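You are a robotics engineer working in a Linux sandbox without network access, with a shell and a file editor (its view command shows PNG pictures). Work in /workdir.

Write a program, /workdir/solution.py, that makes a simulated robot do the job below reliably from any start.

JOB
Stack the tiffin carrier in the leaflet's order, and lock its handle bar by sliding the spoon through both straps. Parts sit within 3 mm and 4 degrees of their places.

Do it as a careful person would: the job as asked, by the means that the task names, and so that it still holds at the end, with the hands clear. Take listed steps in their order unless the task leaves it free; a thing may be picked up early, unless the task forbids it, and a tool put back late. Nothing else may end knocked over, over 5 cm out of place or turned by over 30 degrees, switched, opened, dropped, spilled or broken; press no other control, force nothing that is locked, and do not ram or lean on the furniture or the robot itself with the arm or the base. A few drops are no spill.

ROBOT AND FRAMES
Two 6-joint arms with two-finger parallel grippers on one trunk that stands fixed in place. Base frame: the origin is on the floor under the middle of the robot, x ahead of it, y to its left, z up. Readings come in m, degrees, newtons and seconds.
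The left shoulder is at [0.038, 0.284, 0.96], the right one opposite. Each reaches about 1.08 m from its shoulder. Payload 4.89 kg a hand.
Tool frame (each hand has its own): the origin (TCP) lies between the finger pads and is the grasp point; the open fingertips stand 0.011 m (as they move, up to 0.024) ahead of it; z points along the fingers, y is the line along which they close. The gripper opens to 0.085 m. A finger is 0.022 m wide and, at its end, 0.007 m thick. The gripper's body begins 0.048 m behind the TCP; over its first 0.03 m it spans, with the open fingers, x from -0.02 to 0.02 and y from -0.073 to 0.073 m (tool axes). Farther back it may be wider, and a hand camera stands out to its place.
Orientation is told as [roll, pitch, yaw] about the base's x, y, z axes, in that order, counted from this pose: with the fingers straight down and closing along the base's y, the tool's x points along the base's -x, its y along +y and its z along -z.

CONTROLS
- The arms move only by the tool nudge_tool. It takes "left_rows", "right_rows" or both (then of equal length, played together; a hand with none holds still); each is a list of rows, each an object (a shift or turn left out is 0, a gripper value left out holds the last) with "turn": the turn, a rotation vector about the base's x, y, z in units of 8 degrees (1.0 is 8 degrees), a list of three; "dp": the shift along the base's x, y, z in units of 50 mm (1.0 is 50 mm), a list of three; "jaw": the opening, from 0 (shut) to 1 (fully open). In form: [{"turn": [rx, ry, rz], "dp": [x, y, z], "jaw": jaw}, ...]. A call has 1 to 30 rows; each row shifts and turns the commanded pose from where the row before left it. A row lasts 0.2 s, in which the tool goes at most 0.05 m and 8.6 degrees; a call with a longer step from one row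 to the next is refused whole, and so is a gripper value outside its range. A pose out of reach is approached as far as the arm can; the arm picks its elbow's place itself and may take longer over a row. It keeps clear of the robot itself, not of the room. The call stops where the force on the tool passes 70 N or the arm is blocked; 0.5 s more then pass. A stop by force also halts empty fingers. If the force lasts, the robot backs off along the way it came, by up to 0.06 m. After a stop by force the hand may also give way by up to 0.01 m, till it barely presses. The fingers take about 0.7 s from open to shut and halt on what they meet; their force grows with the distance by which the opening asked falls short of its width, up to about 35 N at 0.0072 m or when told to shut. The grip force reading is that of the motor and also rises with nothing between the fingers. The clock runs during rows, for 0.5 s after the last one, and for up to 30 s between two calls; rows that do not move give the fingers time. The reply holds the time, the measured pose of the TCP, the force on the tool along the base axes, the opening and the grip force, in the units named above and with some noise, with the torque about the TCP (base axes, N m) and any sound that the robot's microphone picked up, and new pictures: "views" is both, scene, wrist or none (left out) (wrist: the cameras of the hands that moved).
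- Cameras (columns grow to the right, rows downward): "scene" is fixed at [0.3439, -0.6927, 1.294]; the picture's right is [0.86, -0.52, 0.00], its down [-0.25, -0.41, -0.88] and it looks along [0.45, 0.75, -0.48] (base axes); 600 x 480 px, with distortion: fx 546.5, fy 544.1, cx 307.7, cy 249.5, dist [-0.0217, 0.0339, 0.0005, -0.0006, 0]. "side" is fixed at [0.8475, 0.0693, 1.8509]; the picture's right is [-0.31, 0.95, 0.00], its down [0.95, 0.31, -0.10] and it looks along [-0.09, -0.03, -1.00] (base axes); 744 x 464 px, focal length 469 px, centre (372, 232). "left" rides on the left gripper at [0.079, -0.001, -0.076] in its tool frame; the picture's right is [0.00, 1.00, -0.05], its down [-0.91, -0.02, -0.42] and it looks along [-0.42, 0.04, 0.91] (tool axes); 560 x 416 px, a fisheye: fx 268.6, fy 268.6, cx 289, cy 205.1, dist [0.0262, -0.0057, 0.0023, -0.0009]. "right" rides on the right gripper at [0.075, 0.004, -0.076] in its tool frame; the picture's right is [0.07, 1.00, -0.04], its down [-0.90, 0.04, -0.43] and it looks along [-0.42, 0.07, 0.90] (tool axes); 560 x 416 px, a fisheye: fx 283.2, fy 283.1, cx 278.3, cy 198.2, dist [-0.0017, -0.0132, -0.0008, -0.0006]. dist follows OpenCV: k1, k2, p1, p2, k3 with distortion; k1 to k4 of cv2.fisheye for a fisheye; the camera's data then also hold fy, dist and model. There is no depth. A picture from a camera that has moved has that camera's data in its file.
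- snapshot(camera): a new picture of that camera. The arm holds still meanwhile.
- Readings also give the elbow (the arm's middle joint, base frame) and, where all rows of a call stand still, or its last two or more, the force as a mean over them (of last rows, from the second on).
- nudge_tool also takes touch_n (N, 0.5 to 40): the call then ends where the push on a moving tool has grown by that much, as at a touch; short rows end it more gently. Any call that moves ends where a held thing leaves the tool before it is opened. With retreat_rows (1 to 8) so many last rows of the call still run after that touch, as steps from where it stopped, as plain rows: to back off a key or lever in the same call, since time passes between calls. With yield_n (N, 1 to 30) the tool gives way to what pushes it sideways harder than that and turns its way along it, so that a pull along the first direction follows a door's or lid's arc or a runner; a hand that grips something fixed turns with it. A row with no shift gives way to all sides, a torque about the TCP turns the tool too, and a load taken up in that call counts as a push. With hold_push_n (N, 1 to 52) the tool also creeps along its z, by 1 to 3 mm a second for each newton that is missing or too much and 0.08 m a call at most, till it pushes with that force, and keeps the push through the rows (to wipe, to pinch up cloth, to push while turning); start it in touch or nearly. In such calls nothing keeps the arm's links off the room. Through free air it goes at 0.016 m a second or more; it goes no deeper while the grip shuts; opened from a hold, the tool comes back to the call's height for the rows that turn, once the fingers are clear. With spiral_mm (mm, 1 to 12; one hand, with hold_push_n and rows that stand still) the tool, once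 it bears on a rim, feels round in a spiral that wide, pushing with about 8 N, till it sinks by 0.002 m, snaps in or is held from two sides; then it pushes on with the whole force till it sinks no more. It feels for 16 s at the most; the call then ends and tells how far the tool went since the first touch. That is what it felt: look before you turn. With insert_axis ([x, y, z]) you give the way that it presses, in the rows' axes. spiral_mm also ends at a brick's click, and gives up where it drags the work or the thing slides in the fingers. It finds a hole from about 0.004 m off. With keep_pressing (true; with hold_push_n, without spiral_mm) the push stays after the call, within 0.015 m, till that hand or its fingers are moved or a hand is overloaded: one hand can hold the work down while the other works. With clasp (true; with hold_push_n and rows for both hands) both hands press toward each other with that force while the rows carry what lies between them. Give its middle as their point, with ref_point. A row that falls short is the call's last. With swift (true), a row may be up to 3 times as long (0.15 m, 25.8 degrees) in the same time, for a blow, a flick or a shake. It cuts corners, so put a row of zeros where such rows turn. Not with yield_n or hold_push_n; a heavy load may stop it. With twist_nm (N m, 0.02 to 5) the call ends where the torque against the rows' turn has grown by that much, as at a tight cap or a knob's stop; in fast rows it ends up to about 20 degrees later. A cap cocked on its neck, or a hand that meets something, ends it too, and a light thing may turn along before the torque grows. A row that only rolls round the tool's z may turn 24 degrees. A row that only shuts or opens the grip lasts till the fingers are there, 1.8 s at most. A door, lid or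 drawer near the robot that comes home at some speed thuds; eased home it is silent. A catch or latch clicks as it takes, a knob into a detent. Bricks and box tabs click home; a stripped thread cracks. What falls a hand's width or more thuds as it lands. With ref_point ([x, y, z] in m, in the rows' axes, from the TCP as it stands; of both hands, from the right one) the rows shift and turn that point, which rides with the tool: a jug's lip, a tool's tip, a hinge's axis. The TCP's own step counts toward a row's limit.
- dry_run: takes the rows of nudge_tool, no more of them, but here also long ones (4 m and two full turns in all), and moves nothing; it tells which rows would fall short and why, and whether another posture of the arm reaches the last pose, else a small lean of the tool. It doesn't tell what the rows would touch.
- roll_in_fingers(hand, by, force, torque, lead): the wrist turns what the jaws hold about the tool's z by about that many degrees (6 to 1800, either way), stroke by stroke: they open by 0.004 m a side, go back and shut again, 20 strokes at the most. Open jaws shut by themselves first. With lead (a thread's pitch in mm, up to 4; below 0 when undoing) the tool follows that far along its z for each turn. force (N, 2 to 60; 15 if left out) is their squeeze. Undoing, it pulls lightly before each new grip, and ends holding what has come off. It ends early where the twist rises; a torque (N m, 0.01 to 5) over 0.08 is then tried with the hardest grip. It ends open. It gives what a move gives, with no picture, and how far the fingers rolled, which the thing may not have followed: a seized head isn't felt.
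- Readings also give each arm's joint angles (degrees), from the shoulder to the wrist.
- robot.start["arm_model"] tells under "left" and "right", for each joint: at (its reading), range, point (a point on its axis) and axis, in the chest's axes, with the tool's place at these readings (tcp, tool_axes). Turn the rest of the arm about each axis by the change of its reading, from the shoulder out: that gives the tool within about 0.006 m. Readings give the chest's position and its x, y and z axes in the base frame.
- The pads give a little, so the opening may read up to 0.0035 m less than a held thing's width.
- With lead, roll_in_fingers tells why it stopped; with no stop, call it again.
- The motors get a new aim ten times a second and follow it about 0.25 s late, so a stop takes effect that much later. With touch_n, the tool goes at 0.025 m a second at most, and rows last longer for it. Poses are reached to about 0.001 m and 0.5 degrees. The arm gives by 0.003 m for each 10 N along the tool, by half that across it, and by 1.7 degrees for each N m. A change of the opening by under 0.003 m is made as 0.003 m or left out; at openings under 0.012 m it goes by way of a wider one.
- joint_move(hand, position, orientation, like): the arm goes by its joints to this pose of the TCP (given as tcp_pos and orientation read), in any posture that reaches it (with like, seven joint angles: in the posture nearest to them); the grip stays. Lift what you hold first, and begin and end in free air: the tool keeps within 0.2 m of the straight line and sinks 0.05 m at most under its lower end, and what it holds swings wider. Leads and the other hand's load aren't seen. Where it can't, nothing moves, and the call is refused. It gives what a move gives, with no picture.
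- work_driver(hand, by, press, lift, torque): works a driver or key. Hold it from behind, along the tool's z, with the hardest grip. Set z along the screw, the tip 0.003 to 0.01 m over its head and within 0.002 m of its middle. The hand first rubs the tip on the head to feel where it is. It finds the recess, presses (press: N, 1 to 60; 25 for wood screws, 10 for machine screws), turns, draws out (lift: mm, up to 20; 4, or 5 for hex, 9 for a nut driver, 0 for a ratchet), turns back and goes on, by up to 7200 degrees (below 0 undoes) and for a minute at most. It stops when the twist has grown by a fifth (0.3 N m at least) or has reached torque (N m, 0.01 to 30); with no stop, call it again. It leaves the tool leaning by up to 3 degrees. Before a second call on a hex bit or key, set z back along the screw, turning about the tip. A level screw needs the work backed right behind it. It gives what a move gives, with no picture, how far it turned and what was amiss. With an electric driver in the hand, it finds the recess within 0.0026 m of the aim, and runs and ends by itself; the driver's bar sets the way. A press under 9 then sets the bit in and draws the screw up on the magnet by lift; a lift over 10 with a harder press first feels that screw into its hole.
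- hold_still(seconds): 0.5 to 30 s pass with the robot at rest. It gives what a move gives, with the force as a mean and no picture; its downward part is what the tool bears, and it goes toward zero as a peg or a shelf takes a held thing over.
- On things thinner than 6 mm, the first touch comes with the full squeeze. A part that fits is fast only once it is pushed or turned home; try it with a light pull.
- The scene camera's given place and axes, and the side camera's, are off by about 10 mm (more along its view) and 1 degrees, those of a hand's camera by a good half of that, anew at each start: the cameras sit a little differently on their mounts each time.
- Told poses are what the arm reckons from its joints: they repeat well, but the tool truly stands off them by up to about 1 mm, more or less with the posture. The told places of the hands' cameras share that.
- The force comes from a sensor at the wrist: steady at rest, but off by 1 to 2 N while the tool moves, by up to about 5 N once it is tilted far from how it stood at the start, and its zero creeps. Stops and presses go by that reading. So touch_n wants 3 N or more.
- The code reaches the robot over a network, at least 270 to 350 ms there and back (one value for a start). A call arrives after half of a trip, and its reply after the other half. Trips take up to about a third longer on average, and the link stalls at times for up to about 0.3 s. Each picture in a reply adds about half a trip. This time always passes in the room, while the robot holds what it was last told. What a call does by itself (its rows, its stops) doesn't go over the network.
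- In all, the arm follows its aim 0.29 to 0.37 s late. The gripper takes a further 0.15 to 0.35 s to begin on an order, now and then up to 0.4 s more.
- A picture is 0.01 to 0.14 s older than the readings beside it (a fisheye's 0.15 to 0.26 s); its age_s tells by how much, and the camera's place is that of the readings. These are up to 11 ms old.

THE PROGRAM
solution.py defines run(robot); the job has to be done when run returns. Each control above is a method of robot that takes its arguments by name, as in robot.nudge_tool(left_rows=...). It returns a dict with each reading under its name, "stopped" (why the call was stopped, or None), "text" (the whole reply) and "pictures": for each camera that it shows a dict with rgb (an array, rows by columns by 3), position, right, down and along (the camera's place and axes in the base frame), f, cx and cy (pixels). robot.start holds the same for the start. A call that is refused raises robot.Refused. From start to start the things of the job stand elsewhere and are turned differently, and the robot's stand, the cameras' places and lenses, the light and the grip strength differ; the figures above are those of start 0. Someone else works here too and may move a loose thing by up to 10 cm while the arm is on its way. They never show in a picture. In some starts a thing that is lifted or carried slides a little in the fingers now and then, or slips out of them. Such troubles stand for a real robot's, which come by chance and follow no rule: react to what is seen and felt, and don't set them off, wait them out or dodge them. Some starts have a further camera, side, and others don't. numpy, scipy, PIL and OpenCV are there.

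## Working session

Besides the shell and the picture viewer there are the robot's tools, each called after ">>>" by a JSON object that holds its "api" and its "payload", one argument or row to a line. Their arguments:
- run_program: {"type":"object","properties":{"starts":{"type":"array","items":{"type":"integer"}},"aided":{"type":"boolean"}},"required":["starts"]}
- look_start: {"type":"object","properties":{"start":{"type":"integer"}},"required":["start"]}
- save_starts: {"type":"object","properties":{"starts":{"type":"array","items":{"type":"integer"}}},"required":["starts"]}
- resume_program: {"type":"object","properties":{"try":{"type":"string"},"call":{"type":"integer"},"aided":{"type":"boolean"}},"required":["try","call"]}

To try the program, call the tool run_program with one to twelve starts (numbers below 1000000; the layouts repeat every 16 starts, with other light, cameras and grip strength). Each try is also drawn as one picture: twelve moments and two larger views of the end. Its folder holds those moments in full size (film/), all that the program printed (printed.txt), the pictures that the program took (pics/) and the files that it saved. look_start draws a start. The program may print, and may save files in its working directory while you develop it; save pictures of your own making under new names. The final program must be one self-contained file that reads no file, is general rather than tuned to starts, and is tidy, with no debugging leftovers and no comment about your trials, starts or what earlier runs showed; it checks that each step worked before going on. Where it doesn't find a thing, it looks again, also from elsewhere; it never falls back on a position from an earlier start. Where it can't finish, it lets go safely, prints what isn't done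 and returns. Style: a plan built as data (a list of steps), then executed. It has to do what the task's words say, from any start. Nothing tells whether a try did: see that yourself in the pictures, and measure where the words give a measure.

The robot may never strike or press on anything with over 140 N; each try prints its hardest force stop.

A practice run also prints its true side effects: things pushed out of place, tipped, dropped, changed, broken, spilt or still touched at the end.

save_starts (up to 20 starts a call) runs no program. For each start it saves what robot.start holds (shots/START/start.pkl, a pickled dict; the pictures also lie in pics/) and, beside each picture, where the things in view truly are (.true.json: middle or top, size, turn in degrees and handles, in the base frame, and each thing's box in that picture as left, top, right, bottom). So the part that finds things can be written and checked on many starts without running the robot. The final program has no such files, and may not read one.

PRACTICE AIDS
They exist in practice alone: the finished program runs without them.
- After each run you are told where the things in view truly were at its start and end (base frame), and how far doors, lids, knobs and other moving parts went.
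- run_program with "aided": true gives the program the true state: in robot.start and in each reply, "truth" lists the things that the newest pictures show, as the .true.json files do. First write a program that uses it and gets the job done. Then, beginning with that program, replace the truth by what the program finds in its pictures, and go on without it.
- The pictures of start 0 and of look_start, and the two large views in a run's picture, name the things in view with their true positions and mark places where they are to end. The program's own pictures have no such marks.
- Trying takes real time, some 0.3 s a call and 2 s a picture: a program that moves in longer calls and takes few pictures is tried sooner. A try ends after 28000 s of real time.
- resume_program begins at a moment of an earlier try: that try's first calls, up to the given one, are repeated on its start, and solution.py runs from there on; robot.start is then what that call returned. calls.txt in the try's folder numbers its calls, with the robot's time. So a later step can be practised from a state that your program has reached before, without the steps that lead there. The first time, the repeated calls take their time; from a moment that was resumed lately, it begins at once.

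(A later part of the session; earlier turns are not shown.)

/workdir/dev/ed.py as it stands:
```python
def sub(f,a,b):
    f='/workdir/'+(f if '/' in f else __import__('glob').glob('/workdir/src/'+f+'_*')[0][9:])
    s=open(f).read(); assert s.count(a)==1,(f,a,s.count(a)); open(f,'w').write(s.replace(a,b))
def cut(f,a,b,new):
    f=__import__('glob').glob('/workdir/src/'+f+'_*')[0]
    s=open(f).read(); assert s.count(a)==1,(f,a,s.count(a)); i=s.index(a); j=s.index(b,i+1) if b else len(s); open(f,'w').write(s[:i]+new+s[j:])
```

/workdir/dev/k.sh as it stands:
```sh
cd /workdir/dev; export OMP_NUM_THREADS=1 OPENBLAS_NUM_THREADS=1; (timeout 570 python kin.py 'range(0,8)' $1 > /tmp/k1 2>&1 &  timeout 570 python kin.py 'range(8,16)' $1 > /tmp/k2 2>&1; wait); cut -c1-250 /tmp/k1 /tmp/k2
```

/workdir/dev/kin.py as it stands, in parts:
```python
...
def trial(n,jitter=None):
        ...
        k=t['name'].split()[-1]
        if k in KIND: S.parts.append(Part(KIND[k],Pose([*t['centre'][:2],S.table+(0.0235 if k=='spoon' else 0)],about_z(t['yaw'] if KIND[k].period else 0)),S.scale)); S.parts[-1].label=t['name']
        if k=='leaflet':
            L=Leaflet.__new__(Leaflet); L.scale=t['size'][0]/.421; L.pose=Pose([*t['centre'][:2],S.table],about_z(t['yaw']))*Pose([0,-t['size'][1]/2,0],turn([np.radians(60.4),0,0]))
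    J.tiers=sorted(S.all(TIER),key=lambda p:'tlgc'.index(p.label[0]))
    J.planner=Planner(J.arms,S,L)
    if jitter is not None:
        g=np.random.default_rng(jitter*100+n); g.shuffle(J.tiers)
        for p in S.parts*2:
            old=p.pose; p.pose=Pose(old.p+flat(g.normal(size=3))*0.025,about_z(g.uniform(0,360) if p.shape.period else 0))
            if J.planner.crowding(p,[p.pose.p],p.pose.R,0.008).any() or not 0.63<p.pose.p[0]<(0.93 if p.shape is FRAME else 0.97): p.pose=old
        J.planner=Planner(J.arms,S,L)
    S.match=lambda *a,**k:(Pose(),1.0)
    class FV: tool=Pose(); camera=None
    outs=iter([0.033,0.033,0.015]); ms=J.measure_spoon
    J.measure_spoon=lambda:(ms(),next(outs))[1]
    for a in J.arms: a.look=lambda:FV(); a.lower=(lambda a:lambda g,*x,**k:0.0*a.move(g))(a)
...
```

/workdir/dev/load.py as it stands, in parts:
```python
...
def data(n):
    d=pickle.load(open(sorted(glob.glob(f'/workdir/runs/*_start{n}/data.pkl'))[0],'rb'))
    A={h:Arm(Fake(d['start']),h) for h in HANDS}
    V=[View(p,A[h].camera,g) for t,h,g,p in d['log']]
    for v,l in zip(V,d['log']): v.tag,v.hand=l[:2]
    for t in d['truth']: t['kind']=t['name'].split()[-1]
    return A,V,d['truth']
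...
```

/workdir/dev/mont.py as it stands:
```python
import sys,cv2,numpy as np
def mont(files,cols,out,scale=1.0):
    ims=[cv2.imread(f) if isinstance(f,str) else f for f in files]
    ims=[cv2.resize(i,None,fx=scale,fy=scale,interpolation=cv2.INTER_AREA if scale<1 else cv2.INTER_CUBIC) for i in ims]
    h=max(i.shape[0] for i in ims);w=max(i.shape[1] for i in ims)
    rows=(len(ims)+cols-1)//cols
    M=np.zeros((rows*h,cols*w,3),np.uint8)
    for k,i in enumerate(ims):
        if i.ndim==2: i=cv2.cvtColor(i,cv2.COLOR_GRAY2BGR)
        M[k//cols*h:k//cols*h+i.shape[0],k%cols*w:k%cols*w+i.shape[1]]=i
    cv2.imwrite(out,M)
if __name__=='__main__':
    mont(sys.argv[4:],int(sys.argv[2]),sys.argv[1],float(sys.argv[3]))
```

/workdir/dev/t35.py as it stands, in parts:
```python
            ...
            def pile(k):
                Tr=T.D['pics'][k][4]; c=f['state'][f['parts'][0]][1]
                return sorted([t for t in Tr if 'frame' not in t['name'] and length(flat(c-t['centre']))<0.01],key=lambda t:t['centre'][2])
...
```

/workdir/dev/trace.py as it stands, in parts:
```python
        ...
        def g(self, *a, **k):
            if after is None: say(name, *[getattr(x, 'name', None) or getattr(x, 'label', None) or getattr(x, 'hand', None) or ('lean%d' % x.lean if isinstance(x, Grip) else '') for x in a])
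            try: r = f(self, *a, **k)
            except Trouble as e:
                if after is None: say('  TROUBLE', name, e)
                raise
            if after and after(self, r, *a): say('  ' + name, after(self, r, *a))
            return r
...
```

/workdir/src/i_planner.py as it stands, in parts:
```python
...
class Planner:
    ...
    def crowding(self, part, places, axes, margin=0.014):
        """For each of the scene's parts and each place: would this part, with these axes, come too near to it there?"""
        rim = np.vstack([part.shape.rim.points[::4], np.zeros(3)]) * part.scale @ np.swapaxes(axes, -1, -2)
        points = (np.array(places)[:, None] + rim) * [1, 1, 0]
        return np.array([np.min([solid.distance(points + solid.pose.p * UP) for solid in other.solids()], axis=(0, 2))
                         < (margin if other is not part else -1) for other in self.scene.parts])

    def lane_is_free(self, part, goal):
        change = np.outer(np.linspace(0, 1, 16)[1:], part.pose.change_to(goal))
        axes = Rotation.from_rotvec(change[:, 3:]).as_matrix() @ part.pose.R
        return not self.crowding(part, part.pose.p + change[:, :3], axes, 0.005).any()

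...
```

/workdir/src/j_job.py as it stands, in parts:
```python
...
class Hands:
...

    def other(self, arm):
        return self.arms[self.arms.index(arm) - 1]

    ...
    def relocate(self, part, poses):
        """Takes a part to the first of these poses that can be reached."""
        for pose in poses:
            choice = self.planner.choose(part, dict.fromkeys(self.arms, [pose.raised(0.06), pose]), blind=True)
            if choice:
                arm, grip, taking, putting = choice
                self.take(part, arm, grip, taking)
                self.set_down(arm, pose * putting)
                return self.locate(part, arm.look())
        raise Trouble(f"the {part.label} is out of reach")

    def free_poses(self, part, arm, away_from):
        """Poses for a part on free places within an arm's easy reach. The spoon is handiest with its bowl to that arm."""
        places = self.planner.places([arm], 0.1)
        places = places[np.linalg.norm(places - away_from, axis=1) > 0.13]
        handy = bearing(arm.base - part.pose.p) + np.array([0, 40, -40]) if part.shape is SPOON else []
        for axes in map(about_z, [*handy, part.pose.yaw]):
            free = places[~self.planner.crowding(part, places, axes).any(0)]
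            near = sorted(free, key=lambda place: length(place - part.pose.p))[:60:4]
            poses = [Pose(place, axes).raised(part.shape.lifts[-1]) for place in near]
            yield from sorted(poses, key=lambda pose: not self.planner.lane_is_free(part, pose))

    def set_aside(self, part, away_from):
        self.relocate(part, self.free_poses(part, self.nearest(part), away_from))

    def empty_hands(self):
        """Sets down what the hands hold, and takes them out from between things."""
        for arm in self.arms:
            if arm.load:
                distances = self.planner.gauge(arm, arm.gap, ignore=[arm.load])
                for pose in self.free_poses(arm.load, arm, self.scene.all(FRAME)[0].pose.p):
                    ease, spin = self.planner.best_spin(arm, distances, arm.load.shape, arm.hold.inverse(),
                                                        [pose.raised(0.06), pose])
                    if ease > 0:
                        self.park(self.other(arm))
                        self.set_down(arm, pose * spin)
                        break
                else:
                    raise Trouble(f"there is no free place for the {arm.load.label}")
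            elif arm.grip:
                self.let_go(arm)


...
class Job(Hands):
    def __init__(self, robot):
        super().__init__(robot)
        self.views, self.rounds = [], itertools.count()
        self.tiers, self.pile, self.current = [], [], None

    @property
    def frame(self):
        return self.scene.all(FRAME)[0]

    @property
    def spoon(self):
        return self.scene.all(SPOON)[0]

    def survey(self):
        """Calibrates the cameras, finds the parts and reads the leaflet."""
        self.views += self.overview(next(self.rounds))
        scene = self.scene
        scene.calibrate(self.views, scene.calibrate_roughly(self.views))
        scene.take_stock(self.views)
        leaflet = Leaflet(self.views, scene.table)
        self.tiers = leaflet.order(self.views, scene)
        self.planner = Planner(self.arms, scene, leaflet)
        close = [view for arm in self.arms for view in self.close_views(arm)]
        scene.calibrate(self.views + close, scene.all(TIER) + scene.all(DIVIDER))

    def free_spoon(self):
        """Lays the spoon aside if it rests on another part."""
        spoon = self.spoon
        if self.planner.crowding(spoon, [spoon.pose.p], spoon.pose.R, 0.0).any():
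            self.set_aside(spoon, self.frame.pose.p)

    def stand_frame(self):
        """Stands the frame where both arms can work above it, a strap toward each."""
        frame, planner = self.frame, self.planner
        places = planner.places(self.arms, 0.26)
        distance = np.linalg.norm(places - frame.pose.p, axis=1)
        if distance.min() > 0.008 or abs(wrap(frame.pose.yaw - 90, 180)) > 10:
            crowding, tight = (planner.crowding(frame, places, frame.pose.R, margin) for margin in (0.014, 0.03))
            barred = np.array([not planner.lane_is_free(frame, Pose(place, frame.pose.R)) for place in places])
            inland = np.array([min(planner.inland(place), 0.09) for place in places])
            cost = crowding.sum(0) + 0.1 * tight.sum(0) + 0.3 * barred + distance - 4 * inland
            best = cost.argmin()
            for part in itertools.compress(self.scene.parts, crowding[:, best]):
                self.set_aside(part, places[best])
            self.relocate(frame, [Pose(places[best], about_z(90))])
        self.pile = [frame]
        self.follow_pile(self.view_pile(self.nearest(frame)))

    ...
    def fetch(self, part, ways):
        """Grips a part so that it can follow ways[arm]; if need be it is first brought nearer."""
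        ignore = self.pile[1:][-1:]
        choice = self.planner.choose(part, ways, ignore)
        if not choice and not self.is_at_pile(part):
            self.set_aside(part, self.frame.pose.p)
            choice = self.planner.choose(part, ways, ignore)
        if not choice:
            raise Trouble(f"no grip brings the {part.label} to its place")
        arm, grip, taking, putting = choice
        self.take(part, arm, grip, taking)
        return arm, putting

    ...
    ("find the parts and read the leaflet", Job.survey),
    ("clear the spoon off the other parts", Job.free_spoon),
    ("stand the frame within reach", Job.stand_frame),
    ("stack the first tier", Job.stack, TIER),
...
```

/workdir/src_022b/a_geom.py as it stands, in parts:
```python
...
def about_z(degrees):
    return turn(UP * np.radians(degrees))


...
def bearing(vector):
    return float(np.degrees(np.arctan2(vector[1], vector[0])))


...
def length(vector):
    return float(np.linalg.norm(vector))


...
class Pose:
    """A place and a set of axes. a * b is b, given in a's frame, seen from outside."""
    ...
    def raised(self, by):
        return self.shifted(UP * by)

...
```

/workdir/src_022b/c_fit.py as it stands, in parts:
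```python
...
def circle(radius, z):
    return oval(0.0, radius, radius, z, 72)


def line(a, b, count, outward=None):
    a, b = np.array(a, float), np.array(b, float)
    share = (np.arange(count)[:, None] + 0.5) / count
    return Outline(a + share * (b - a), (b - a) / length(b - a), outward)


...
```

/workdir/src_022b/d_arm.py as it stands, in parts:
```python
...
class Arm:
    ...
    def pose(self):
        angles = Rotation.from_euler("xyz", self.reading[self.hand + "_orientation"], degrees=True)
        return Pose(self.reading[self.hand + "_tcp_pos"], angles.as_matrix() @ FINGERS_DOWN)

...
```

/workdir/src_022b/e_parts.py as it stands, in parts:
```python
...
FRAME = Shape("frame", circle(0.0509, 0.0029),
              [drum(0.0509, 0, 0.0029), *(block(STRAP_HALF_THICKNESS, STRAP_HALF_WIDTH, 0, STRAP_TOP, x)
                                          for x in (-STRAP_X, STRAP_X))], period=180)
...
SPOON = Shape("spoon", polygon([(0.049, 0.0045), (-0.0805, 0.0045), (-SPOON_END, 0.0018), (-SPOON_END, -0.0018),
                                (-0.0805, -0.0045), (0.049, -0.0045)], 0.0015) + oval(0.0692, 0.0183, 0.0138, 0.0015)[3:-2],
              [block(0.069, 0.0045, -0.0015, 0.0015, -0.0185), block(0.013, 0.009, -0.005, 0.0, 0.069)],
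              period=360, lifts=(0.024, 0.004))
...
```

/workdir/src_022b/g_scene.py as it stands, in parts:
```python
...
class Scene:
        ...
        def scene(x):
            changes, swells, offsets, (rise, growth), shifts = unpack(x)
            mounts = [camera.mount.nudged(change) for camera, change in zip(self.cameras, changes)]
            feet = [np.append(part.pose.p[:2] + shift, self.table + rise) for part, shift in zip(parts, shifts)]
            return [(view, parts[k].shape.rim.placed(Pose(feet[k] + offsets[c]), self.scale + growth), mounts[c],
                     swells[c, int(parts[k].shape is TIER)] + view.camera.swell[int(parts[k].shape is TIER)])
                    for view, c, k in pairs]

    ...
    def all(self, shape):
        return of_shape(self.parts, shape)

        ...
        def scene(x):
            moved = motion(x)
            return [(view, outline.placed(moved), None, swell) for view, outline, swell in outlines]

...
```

```bash
cd /workdir/dev && sh k.sh '[2,3]'
```

```text
0 [0.74 0.09] fL tL^ dL^ tR^ dL8 dL^ tR^ dL^ tL^ lR^ hL^ sR^ | 190 calls 407 s cpu 23
1 [ 0.79 -0.01] dR^ fLe tR^ dL^ tR^ dL^ tL^ dL^ tL^ lR^ hL^ sR^ | 193 calls 428 s cpu 24
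2 [0.77 0.05] fLe tR^ dR^ tR^ dL^ tL^ dL^ tL^ lR^ hL^ sR^ | 179 calls 392 s cpu 23
3 [0.75 0.07] fL tR^ dR^ tL^ dL^ tL^ dL^ tL^ lR^ hL24^ sR^ sR^ | 188 calls 414 s cpu 23
4 [0.72 0.11] fL tR^ dL^ tL^ dL^ tL^ dR^ tL^ lR^ hL^ sR^ | 181 calls 410 s cpu 23
5 [0.8 0. ] fR16e tL^ dR^ tL^ dL^ tR^ dL^ tR^ lR^ hL^ sR^ | 181 calls 404 s cpu 21
6 [ 0.76 -0.05] fLe^ tL^ dR8 dR^ tL^ dL^ tL^ dL^ tR^ lR^ hL^ sR^ | 192 calls 422 s cpu 24
7 [ 0.76 -0.06] fR tR^ dR8 dR^ tL^ dL^ tL^ dL^ tR^ lR8^ hL^ sR^ | 187 calls 401 s cpu 19
0 [0.74 0.09] fL tL^ dL^ tR^ dL16 dL^ tL^ dL^ tR^ lR8^ hL^ sR^ | 189 calls 400 s cpu 19
1 [ 0.73 -0.1 ] fL^ tL^ dL8 dR^ tL^ dL^ tR^ dL^ tR^ lR^ hL^ sR^ | 194 calls 423 s cpu 28
2 [0.74 0.08] fL tL^ dR^ tR^ dL^ tL^ dL^ tR^ lR^ hL^ sR8^ sR^ | 186 calls 400 s cpu 28
3 [0.77 0.04] fLe tL^ dR^ tL^ dL^ tR^ dL^ tL^ lR8^ hL24^ sR^ | 180 calls 406 s cpu 21
4 [0.8 0. ] fL8e tL^ dR^ tL^ dL^ tR^ dL^ tL^ lR^ hL^ sR^ | 179 calls 392 s cpu 22
5 [ 0.76 -0.07] fL8e^ tR^ dR16 dR^ tR^ dL^ tR^ dL^ tL^ lR^ hL^ sR^ | 193 calls 419 s cpu 19
6 [0.79 0.01] tR^ fL16 tL^ dR16^ dL^ tR^ dL^ tR^ dL^ tL^ lR^ hL^ sR^ | 204 calls 452 s cpu 30
7 [ 0.76 -0.04] fL tL^ dL^ tR^ dR16 dR^ tL^ dL^ tR^ lR^ hL^ sR^ | 191 calls 413 s cpu 18
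8 [0.839 0.131] FAIL stand the frame within reach: the green beans tier is out of reach | 2 calls 4 s cpu 0
9 [0.78 0.03] fLe tL^ dR^ tL^ dL^ tR^ dL^ tL^ lR^ hL^ sR^ | 180 calls 393 s cpu 24
10 [0.79 0.01] tR fL16 tR^ dR^ tR^ dL^ tL^ dL^ tL^ lR^ hL^ sR^ | 188 calls 408 s cpu 22
11 [ 0.79 -0.02] fR8 tR^ dR^ tR^ dL^ tL^ dL8^ tL^ lR^ hL^ sR^ | 175 calls 384 s cpu 25
12 [ 0.78 -0.03] fRe tL^ dR^ tL^ dL16 dL^ tR^ dL^ tR^ lR^ hL^ sR^ | 192 calls 419 s cpu 26
13 [0.8 0. ] fL tR^ dR16 dR^ tL^ dL^ tR^ dL^ tL^ lR^ hL^ sR8^ sR^ | 201 calls 437 s cpu 29
14 [0.75 0.08] fL tR^ dL^ tL^ dR^ tR^ dL^ tL^ lR^ hL^ sR^ | 179 calls 392 s cpu 23
15 [0.8 0. ] fRe tL^ dL8 dL^ tR^ dL^ tR^ dR^ tR^ lR^ hL^ sR^ | 190 calls 410 s cpu 21
8 [ 0.7  -0.06] fLe^ tR^ dR^ tL^ dL^ tL^ dL^ tL8^ lR16^ hL^ sR^ | 180 calls 406 s cpu 20
9 [0.76 0.06] tL^ fL tL^ dR^ tR^ dL^ tL^ dL^ tL^ lR^ hL^ sR^ | 189 calls 415 s cpu 25
10 [0.78 0.03] fLe tL^ dR^ tR^ dL^ tL^ dL^ tR^ lR^ hL^ sR^ | 178 calls 388 s cpu 19
11 [0.76 0.06] fR8 tR^ dL^ tR^ dL8 dL^ tL^ dR^ tL^ lR^ hL^ sR^ | 195 calls 429 s cpu 24
12 [ 0.77 -0.05] fR tL^ dR^ tL^ dL^ tR^ dL^ tR^ lR^ hL^ sR^ | 180 calls 400 s cpu 27
13 [0.774 0.031] FAIL clear the spoon off the other parts: the locking spoon is out of reach | 2 calls 4 s cpu 0
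14 [0.74 0.05] fL tL^ dL^ tL^ dL^ tR^ dL^ tR^ lR^ hL^ sR^ | 177 calls 385 s cpu 24
15 [ 0.78 -0.02] fRe tR^ dL8 dL^ tR^ dL^ tR^ dR^ tL^ lR^ hL^ sR^ | 194 calls 425 s cpu 21
```

```bash
cd /workdir/dev && python - <<'E'
from ed import *
cut('j','    def free_poses(','    def set_aside(','''    def free_poses(self, part, arm, away_from):
        """Poses for a part on free places, first those in an arm's easy reach. The spoon's bowl is best turned to that arm."""
        handy = bearing(arm.base - part.pose.p) + np.array([0, 40, -40, 80, -80]) if part.shape is SPOON else []
        for arms in ([arm], []):
            places = self.planner.places(arms, 0.1)
            places = places[np.linalg.norm(places - away_from, axis=1) > 0.13]
            for axes in map(about_z, [*handy, part.pose.yaw]):
                free = places[~self.planner.crowding(part, places, axes).any(0)]
                near = sorted(free, key=lambda place: length(place - part.pose.p))[:60:4]
                poses = [Pose(place, axes).raised(part.shape.lifts[-1]) for place in near]
                yield from sorted(poses, key=lambda pose: not self.planner.lane_is_free(part, pose))

''')
E
export OMP_NUM_THREADS=1; (V=1 python kin.py '[8]' '[2]' > /tmp/a 2>&1 & V=1 python kin.py '[13]' '[3]' > /tmp/b 2>&1; wait); cat /tmp/a /tmp/b
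```

```text
green  (71 4 6|14) (83 -2 7|-14) (91 -1 6|-14)
tomato (74 -22 6|15) (75 -14 7|37) (67 -8 6|36) (66 8 6|89)
divide (81 -4 6|0) (81 -3 21|28) (77 5 22|44) (74 8 21|44)
green  (91 -1 6|104) (80 -5 6|94) (66 -2 6|89) (64 9 7|95) (66 8 6|89)
divide (87 29 6|-15) (88 9 6|-45) (82 9 23|-45) (74 8 21|-45)
curd r (71 25 6|-14) (71 25 16|-14) (69 7 29|-51) (66 8 10|-90)
divide (96 45 6|0) (84 25 6|-60) (81 13 23|-53) (74 8 21|-60)
lemon  (95 9 6|-59) (82 23 6|-59) (65 19 6|-59) (59 10 7|-60) (65 5 15|-59) (66 8 14|-60)
tiffin (98 -16 6|15) (79 10 22|46) (74 8 21|90)
handle (77 43 6|-57) (71 24 6|-90) (70 21 21|-90) (66 8 21|-90)
lockin (85 -34 6|-15) (76 -14 9|89) (74 -9 19|89)
8 [0.74 0.08] tR8^ fL tR^ dR^ tR^ dL^ tL^ dL^ tL8^ lR16^ hL^ sR^ | 187 calls 418 s cpu 30
lockin (91 -34 6|-88) (83 -24 8|-72) (93 -3 6|5)
curd r (82 -21 6|45) (73 -11 6|78) (70 3 6|89)
divide (90 -13 6|-14) (83 -4 21|44) (78 3 24|44) (78 3 21|44)
lemon  (80 -8 6|120) (74 -8 6|105) (67 1 6|100) (70 3 6|89)
divide (90 12 6|-15) (85 8 21|-45) (80 5 22|-41) (78 3 21|-45)
tomato (71 36 6|0) (67 3 6|-61) (67 3 10|-90) (70 3 10|-90)
divide (97 46 6|0) (85 18 6|-60) (83 12 22|-60) (78 3 21|-60)
green  (74 23 6|-14) (74 23 16|-14) (70 3 13|-75)
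tiffin (92 -25 6|14) (86 -11 6|53) (83 -7 21|74) (82 0 21|74) (78 3 21|74)
handle (78 48 6|9) (71 35 6|-90) (70 3 21|-90)
13 [0.78 0.03] sR8^ fL tR^ dR8 dR^ tR^ dL16 dL^ tL^ dL8^ tL^ lR^ hL^ FAIL slide the spoon through both straps: the locking spoon is out of reach | 183 calls 381 s cpu 29
```

```bash
cd /workdir/dev && cat > t40.py <<'E'
from load import *
im=np.full((4*330,4*420,3),255,np.uint8)
for n in range(16):
    d=pickle.load(open(sorted(glob.glob(f'/workdir/runs/*_start{n+32}/data.pkl'))[0],'rb')); T=d['truth']
    o=np.array([n%4*420+210,n//4*330+310]); P=lambda p:tuple((o+np.array([-p[1]*300,-(p[0]-0.45)*300])).astype(int).tolist())
    cv2.putText(im,str(n),P((1.35,0.6)),0,0.6,(0,0,0)); cv2.line(im,P((0.5,-.65)),P((0.5,.65)),(200,200,200)); cv2.line(im,P((0.5,0)),P((1.3,0)),(200,200,200))
    for t in T:
        k=t['name'].split()[-1]; c=np.array(t['centre'])
        col={'t':(0,0,255),'l':(0,200,220),'g':(0,160,0),'c':(150,150,150)}[t['name'][0]] if k=='tier' else {'plate':(255,150,0),'lid':(255,0,255),'frame':(0,0,0)}.get(k,(90,60,20))
        if k in('tier','plate','lid','frame'): cv2.circle(im,P(c),14,col,2 if k!='tier' else -1)
        else: cv2.polylines(im,[np.array([P(c+about_z(t['yaw'])@[a*t['size'][0]/2,b*t['size'][1]/2,0]) for a,b in((1,1),(1,-1),(-1,-1),(-1,1))])],True,col,1)
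cv2.imwrite('m1.png',im)
E
python t40.py
```

```text
(no output)
```

View /workdir/dev/m1.png

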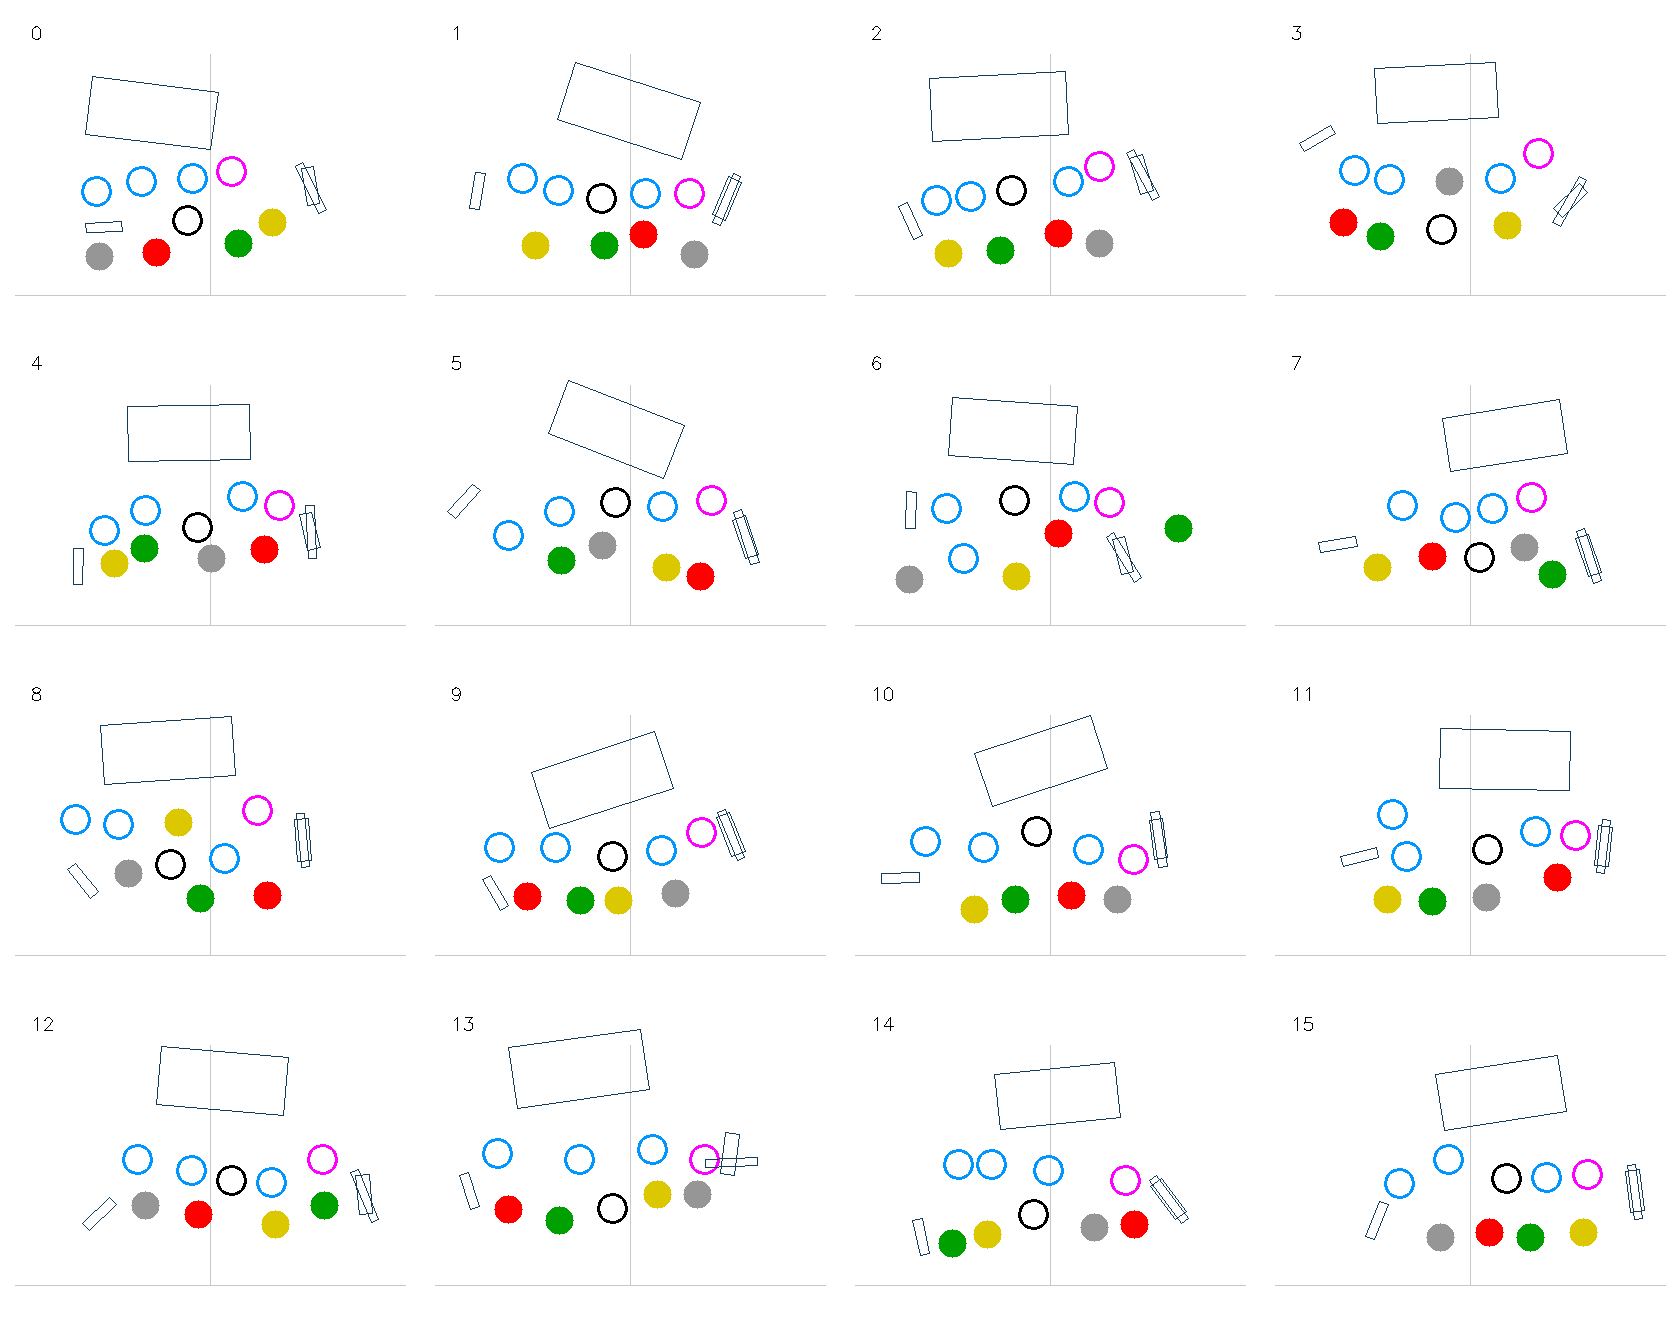

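```bash
cd /workdir/dev && python - <<'E'
from ed import *
cut('j','    def free_spoon(','    def stand_frame(','')
sub('j','''    ("clear the spoon off the other parts", Job.free_spoon),\n''','')
cut('j','''    @property
    def frame(self):''','    def survey(','')
sub('j','''    def other(self, arm):''','''    @property
    def frame(self):
        return self.scene.all(FRAME)[0]

    @property
    def spoon(self):
        return self.scene.all(SPOON)[0]

    def other(self, arm):''')
sub('j','self.scene.all(FRAME)[0].pose.p','self.frame.pose.p')
sub('j','''        """Takes a part to the first of these poses that can be reached."""
''','''        """Takes a part to the first of these poses that can be reached."""
        self.uncover(part)
''')
sub('j','''    def empty_hands(self):''','''    def uncover(self, part):
        """Lays the spoon aside if it lies across this part."""
        spoon = self.spoon
        if self.planner.crowding(spoon, [spoon.pose.p], spoon.pose.R, 0.003)[self.scene.parts.index(part)].any():
            self.set_aside(spoon, self.frame.pose.p)

    def empty_hands(self):''')
sub('j','''        ignore = self.pile[1:][-1:]
''','''        self.uncover(part)
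        ignore = self.pile[1:][-1:]
''')
sub('dev/kin.py','''        for p in S.parts*2:''','''        G=Pose([0.8+g.normal()*0.015,g.normal()*0.04,0],about_z(g.normal()*3))*Pose([-0.8,0,0]) if jitter>3 else Pose()
        for p in S.parts+[L]: p.pose=G*p.pose
        for p in S.parts*2:''')
E
export OMP_NUM_THREADS=1; (python kin.py '[13]' '[None,1,2]' > /tmp/a 2>&1 & python kin.py '[13]' '[3,4,5]' > /tmp/b 2>&1; wait); cat /tmp/a /tmp/b; sh k.sh '[6,7]'
```

```text
13 [0.78 0.03] fLe tL^ dL^ tR^ dR16 dR^ tL^ dL^ tR^ sR^ lR^ hL^ sR^ | 200 calls 431 s cpu 24
13 [0.74 0.03] fL tL^ dR16 dR^ tL^ dL^ tR^ dL^ tR^ lR^ hL^ sR^ | 191 calls 425 s cpu 26
13 [0.8 0. ] fL tR^ dR16 dR^ tL^ dL^ tR^ dL^ tL^ lR^ hL^ sR8^ sR^ | 201 calls 437 s cpu 29
13 [0.78 0.03] fL tR^ dR8 dR^ tR^ dL16 dL^ tL^ dL8^ tL^ sR^ lR^ hL^ sR^ | 211 calls 440 s cpu 23
13 [0.72 0.09] fLe tL^ dL^ tL^ dR24 dR^ tR^ dL^ tL^ lR8^ hL^ sR^ | 191 calls 418 s cpu 26
13 [0.8 0. ] fL tL^ dL8 dL^ tR^ dR16 dR^ tL^ dL^ tR^ lR^ hL^ sR^ | 202 calls 422 s cpu 25
0 [0.77 0.03] fR tL^ dL16 dL^ tR^ dL^ tL^ dL^ tR^ lR^ hL^ sR^ | 189 calls 402 s cpu 24
1 [0.75 0.07] fLe tR^ dR^ tL^ dL^ tL^ dL^ tR^ lR^ hL^ sR^ | 178 calls 388 s cpu 27
2 [0.76 0.06] tL fLe^ tL^ dR^ tL^ dL^ tR^ dL^ tL^ lR8^ hL^ sR^ | 189 calls 418 s cpu 30
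3 [0.76 0.03] fL tR^ dR^ tL^ dL8 dL^ tL^ dL^ tR^ lR8^ hL24^ sR^ | 190 calls 414 s cpu 28
4 [0.77 0.05] fL tR^ dL^ tL^ dR^ tL^ dL^ tL^ lR^ hL^ sR^ | 178 calls 397 s cpu 29
5 [0.8 0. ] fL16e tR^ dR^ tL^ dL^ tR^ dL^ tL^ lR^ hL^ sR^ | 179 calls 401 s cpu 22
6 [0.76 0.04] fLe tR^ dR^ tL^ dL^ tL^ dL^ tR^ lR^ hL^ sR^ | 179 calls 399 s cpu 23
7 [ 0.73 -0.05] fR tR^ dL^ tL^ dR^ tR^ dL8^ tL^ lR^ hL^ sR^ | 177 calls 387 s cpu 20
0 [0.73 0.01] fL tL^ dL^ tL^ dL^ tR^ dL^ tL^ lR8^ hL^ sR^ | 177 calls 386 s cpu 23
1 [0.74 0.08] tL^ fLe tR^ dL^ tL^ dR^ tR^ dL^ tL^ lR^ hL^ sR^ sR^ | 198 calls 427 s cpu 25
2 [0.8 0. ] tR fLe tL^ dR^ tR^ dL8 dL^ tR^ dL^ tL^ lR^ hL^ sR^ | 204 calls 440 s cpu 30
3 [0.79 0.01] fL tL^ dR8 dR^ tR^ dL^ tL^ dL^ tL^ lR8^ hL34^ sR^ | 190 calls 412 s cpu 25
4 [0.71 0.13] fL tL^ dL^ tL^ dR^ tR^ dL^ tL^ lR^ hL^ sR^ | 178 calls 394 s cpu 27
5 [0.8 0. ] fLe tL^ dR8 dR^ tR^ dL^ tR^ dL^ tL^ lR^ hL^ sR^ | 192 calls 424 s cpu 22
6 [ 0.78 -0.01] fL8 tL^ dR16^ dR^ tR^ dL^ tL^ dL^ tR^ lR8^ hL^ sR^ | 192 calls 427 s cpu 35
7 [ 0.715 -0.054] tR^ dL^ tL^ dR16 dR^ tL^ dL8^ tR^ lR^ hL^ sR^ | 182 calls 404 s cpu 18
8 [0.72 0.11] fLe tR^ dR8 dR^ tL^ dL^ tR^ dL^ tL^ lR8^ hL^ sR^ | 194 calls 426 s cpu 22
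9 [ 0.74 -0.03] fL tL^ dR^ tR^ dL^ tL^ dL^ tL^ lR^ hL^ sR^ | 180 calls 396 s cpu 18
10 [0.78 0.01] fL8e tL^ dR^ tR^ dL^ tL^ dL^ tR^ lR^ hL^ sR^ | 178 calls 395 s cpu 22
11 [0.77 0.05] tR fRe tL^ dL^ tR^ dL8 dL^ tR^ dR^ tL^ lR^ hL^ sR^ | 202 calls 436 s cpu 24
12 [ 0.74 -0.09] fR tR^ dL^ tR^ dR^ tL^ dL^ tR^ lR^ hL^ sR^ | 178 calls 392 s cpu 22
13 [0.8 0. ] fLe tL^ dL^ tR^ dR16 dR^ tR^ dL^ tL^ sR^ lR^ hL^ sR^ | 200 calls 426 s cpu 34
14 [0.77 0.05] fL tR^ dR8 dR^ tL^ dL8 dL^ tL^ dL^ tR^ lR^ hL^ sR^ | 201 calls 421 s cpu 25
15 [ 0.78 -0.03] fR tR^ dL^ tL^ dL24 dL^ tR^ dR^ tR^ lR^ hL^ sR^ | 188 calls 402 s cpu 23
8 [0.74 0.08] fL tR^ dR^ tR^ dL^ tL^ dL8^ tL^ lR8^ hL^ sR^ | 178 calls 401 s cpu 27
9 [0.79 0.01] fL tR^ dR^ tL^ dL^ tL^ dL^ tL^ lR^ hL^ sR^ | 178 calls 389 s cpu 28
10 [0.76 0.06] tR fL8e tL^ dR^ tR^ dL^ tL^ dL^ tR^ lR^ hL^ sR^ | 187 calls 408 s cpu 21
11 [ 0.79 -0.02] fR tL^ dL^ tR^ dR^ tL^ dL8^ tR^ lR^ hL^ sR^ | 179 calls 397 s cpu 28
12 [ 0.77 -0.05] fR tR^ dL8 dL^ tL^ dR^ tR^ dL^ tL^ lR^ hL^ sR^ | 194 calls 425 s cpu 30
13 [0.8 0. ] fL tL^ dL8 dL^ tR^ dR16 dR^ tR^ dL8^ tL^ lR^ hL^ sR8^ sR^ | 212 calls 448 s cpu 25
14 [0.695 0.067] tL^ dL8 dL^ tR^ dL^ tL^ dL^ tR^ lR^ hL^ sR^ | 179 calls 389 s cpu 19
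15 [0.67 0.17] fRe^ tR^ dL^ tR^ dL^ tL^ dR^ tR^ lR^ hL^ sR^ | 183 calls 415 s cpu 18
```

```bash
cd /workdir && cat src/b_view.py src/f_chart.py; sed -n 1,60p src/c_fit.py
```

```text
# ---------------------------------------------------------------- pictures

def told_camera(picture):
    axes = np.column_stack([picture["right"], picture["down"], picture["along"]])
    u, _, vt = np.linalg.svd(axes)
    return Pose(picture["position"], u @ vt)


def sample(image, uv):
    """Bilinear values of an image at pixel places of shape (a, b, 2)."""
    return cv2.remap(image, np.asarray(uv, np.float32), None, cv2.INTER_LINEAR,
                     borderMode=cv2.BORDER_CONSTANT)


def edge_directions(image, blur, contrast):
    """Per pixel (cos 2a, sin 2a) of the colour edge's normal, fading out for weak edges."""
    image = cv2.GaussianBlur(image, (0, 0), 0.7)
    gx = cv2.Scharr(image, cv2.CV_32F, 1, 0) / 32
    gy = cv2.Scharr(image, cv2.CV_32F, 0, 1) / 32
    tensor = np.dstack([(gx * gx - gy * gy).sum(2), 2 * (gx * gy).sum(2), (gx * gx + gy * gy).sum(2)])
    tensor = cv2.GaussianBlur(tensor, (0, 0), blur)
    return tensor[..., :2] / (tensor[..., 2:] + contrast ** 2)


def lens_mask(rgb):
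    height, width = rgb.shape[:2]
    radius = np.hypot(*np.meshgrid(np.arange(width) - width / 2, np.arange(height) - height / 2)) / width
    lit = (radius < 0.43) | (radius < 0.51) & (cv2.blur(rgb.max(2), (5, 5)) > 8)
    return ndimage.binary_erosion(lit, iterations=5).astype(np.uint8)


def gripper_blocks(gap):
    """Convex pieces of the gripper in the tool frame."""
    half, tip = gap / 2, tip_reach(gap)
    knuckle = 0.042 + 0.8 * half
    pieces = [(0.018, [(0, -0.05), (0.03, -0.05), (0.04, -0.075), (0, -0.075)]),
              (0.011, [(half, tip), (half + 0.008, tip), (half + 0.014, tip - 0.038), (half, tip - 0.038)]),
              (0.014, [(half + 0.002, tip - 0.037), (half + 0.012, tip - 0.037), (half + 0.029, tip - 0.043),
                       (knuckle, -0.065), (0.012, -0.07)]),
              (0.019, [(half + 0.004, tip - 0.045), (half + 0.014, tip - 0.045), (0.022, -0.07), (0.008, -0.07)])]
    return [np.array([(x, side * y, z) for x in (-width, width) for y, z in outline])
            for width, outline in pieces for side in (-1, 1)]


class Camera:
    """A hand's fisheye camera. mount is its pose in the tool frame, improved by calibration."""

    def __init__(self, picture, tool):
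        self.told_mount = tool.inverse() * told_camera(picture)
        self.mount = self.told_mount
        self.swell = np.array([0.2, 0.7])
        self.focal = np.array([picture["f"], picture.get("fy", picture["f"])], float)
        self.centre = np.array([picture["cx"], picture["cy"]], float)
        self.dist = np.array(picture.get("dist", np.zeros(4)), float)[:4]
        self.lens, self.masks = lens_mask(picture["rgb"]), {}

    def bend(self, angle):
        k, square = self.dist, angle * angle
        return angle * (1 + square * (k[0] + square * (k[1] + square * (k[2] + square * k[3]))))

    def pixels(self, points):
        """Pixel places of points in the camera's own frame."""
        radius = np.maximum(np.hypot(points[..., 0], points[..., 1]), 1e-9)
        angle = np.minimum(np.arctan2(radius, points[..., 2]), 1.5)
        return points[..., :2] * (self.bend(angle) / radius)[..., None] * self.focal + self.centre

    def shows(self, pixels, gap):
        """Whether these pixels show neither this hand's gripper nor the lens's dark corners."""
        key = (self.mount, round(gap, 3))
        if key not in self.masks:
            mask = self.lens.copy()
            for piece in gripper_blocks(gap):
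                hull = cv2.convexHull(np.round(self.pixels(self.mount.inverse()(piece))).astype(np.int32))
                cv2.fillConvexPoly(mask, hull, 0)
                cv2.polylines(mask, [hull], True, 0, 24 if self.mount is self.told_mount else 8)
            self.masks[key] = mask.astype(np.float32)
        grid = pixels if pixels.ndim == 3 else pixels[None]
        return sample(self.masks[key], grid).reshape(pixels.shape[:-1]) > 0.99


class View:
    """One picture of a hand camera, with the tool's pose and the opening at that moment."""

    def __init__(self, picture, camera, gap):
        self.camera, self.gap = camera, gap
        self.tool = told_camera(picture) * camera.told_mount.inverse()
        self.rgb = np.ascontiguousarray(picture["rgb"]).astype(np.float32)
        self.log = np.log(self.rgb + 12)
        self._directions = None

    @property
    def eye(self):
        return self.tool * self.camera.mount

    def project(self, points, mount=None):
        eye = self.tool * (mount or self.camera.mount)
        return self.camera.pixels((points - eye.p) @ eye.R)

    @property
    def directions(self):
        if self._directions is None:
            self._directions = edge_directions(self.log, 1.0, 0.04)
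        return self._directions

    def shows(self, pixels):
        return self.camera.shows(pixels, self.gap)


# ---------------------------------------------------------------- searching the table

class Chart:
    """A grid over the table, on which pictures are laid flat and searched for rims.

    A sided chart takes only the edges where pale metal ends, the other kind any change of colour.
    """

    def __init__(self, middle, half_sizes, cell=0.0015, sided=True):
        self.cell, self.power = cell, 1 if sided else 2
        self.channels = np.float32([[-0.6], [0], [1]] if sided else 0.8 * np.eye(3))
        self.size = tuple(fft.next_fast_len(int(2 * half / cell)) for half in half_sizes)
        axes = [middle[k] + (np.arange(n) - n / 2) * cell for k, n in enumerate(self.size)]
        self.grid = np.stack(np.meshgrid(*axes, [0.0], indexing="ij"), -1)[:, :, 0].astype(np.float32)

    def edges(self, views, z):
        """Spectrum of the edges' directions, averaged over the views, at height z."""
        total, weights = 0, 0.02
        for view in views:
            points = self.grid + UP * z
            pixels = view.project(points)
            log = np.atleast_3d(cv2.GaussianBlur(sample(view.log, pixels) @ self.channels, (0, 0), 0.8))
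            fall = -(np.gradient(log, axis=0) + 1j * np.gradient(log, axis=1))
            fall /= np.sqrt((np.abs(fall) ** 2).sum(2, keepdims=True) + 0.02 ** 2)
            steep = (view.eye.p[2] - z) / np.linalg.norm(points - view.eye.p, axis=2)
            weight = view.shows(pixels) * np.clip(2 * steep - 1, 0, 1)
            total, weights = total + weight * (fall ** self.power).sum(2), weights + weight
        return fft.fft2((total / weights).astype(np.complex64))

    def match(self, edges, rim):
        """For every cell, how well the rim fits there, from -1 to 1."""
        template = np.zeros(self.size, np.complex64)
        cells = np.round(rim.points[:, :2] / self.cell).astype(int)
        np.add.at(template, tuple(-cells.T), (rim.outward[:, 0] - 1j * rim.outward[:, 1]) ** self.power / len(cells))
        return fft.ifft2(edges * fft.fft2(template)).real

    def peaks(self, edges, rims, least, apart=0.06):
        """(score, place, index of the rim) for the best fits, the best first."""
        best, index = np.full(self.size, -1, np.float32), np.zeros(self.size, int)
        for k, rim in enumerate(rims):
            score = self.match(edges, rim)
            index[score > best] = k
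            best = np.maximum(best, score)
        found = []
        while best.max() > least:
            cell = np.unravel_index(best.argmax(), self.size)
            found.append((float(best[cell]), self.grid[cell].astype(float), int(index[cell])))
            cv2.circle(best, (int(cell[1]), int(cell[0])), int(apart / self.cell), -1, -1)
        return found


# ---------------------------------------------------------------- fitting edges

class Outline:
    """Points on a part's edges, each with the edge's direction and the side where the metal ends."""

    def __init__(self, points, along, outward=None):
        self.points = np.asarray(points, float)
        self.along = np.broadcast_to(along, self.points.shape).astype(float)
        self.outward = np.broadcast_to(0.0 if outward is None else outward, self.points.shape).astype(float)

    def __add__(self, other):
        return Outline(np.vstack([self.points, other.points]), np.vstack([self.along, other.along]),
                       np.vstack([self.outward, other.outward]))

    def __getitem__(self, keep):
        return Outline(self.points[keep], self.along[keep], self.outward[keep])

    def unsided(self):
        return Outline(self.points, self.along)

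    def widened(self, by):
        return Outline(self.points + by * self.outward, self.along, self.outward)

    def placed(self, pose, scale=1.0):
        return Outline(pose(self.points * scale), self.along @ pose.R.T, self.outward @ pose.R.T)


def oval(x, long, short, z, count=36):
    """An ellipse about (x, 0, z), beginning at its -x end."""
    angle = np.arange(count) * 2 * np.pi / count - np.pi
    ring = np.column_stack([np.cos(angle), np.sin(angle), np.zeros(count)])
    out = ring / [long, short, 1]
    out /= np.linalg.norm(out, axis=1, keepdims=True)
    return Outline(ring * [long, short, 1] + [x, 0, z], np.cross(UP, out), out)


def circle(radius, z):
    return oval(0.0, radius, radius, z, 72)


def line(a, b, count, outward=None):
    a, b = np.array(a, float), np.array(b, float)
    share = (np.arange(count)[:, None] + 0.5) / count
    return Outline(a + share * (b - a), (b - a) / length(b - a), outward)


def joined(outlines):
    return sum(outlines[1:], outlines[0])


def polygon(corners, z, spacing=0.003):
    """Level edges through corners given counterclockwise."""
    sides = []
    for a, b in zip(corners, corners[1:]):
        way = flat(np.subtract(b, a))
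        sides.append(line([*a, z], [*b, z], int(length(way) / spacing) + 1, np.cross(way, UP) / length(way)))
    return joined(sides)
```

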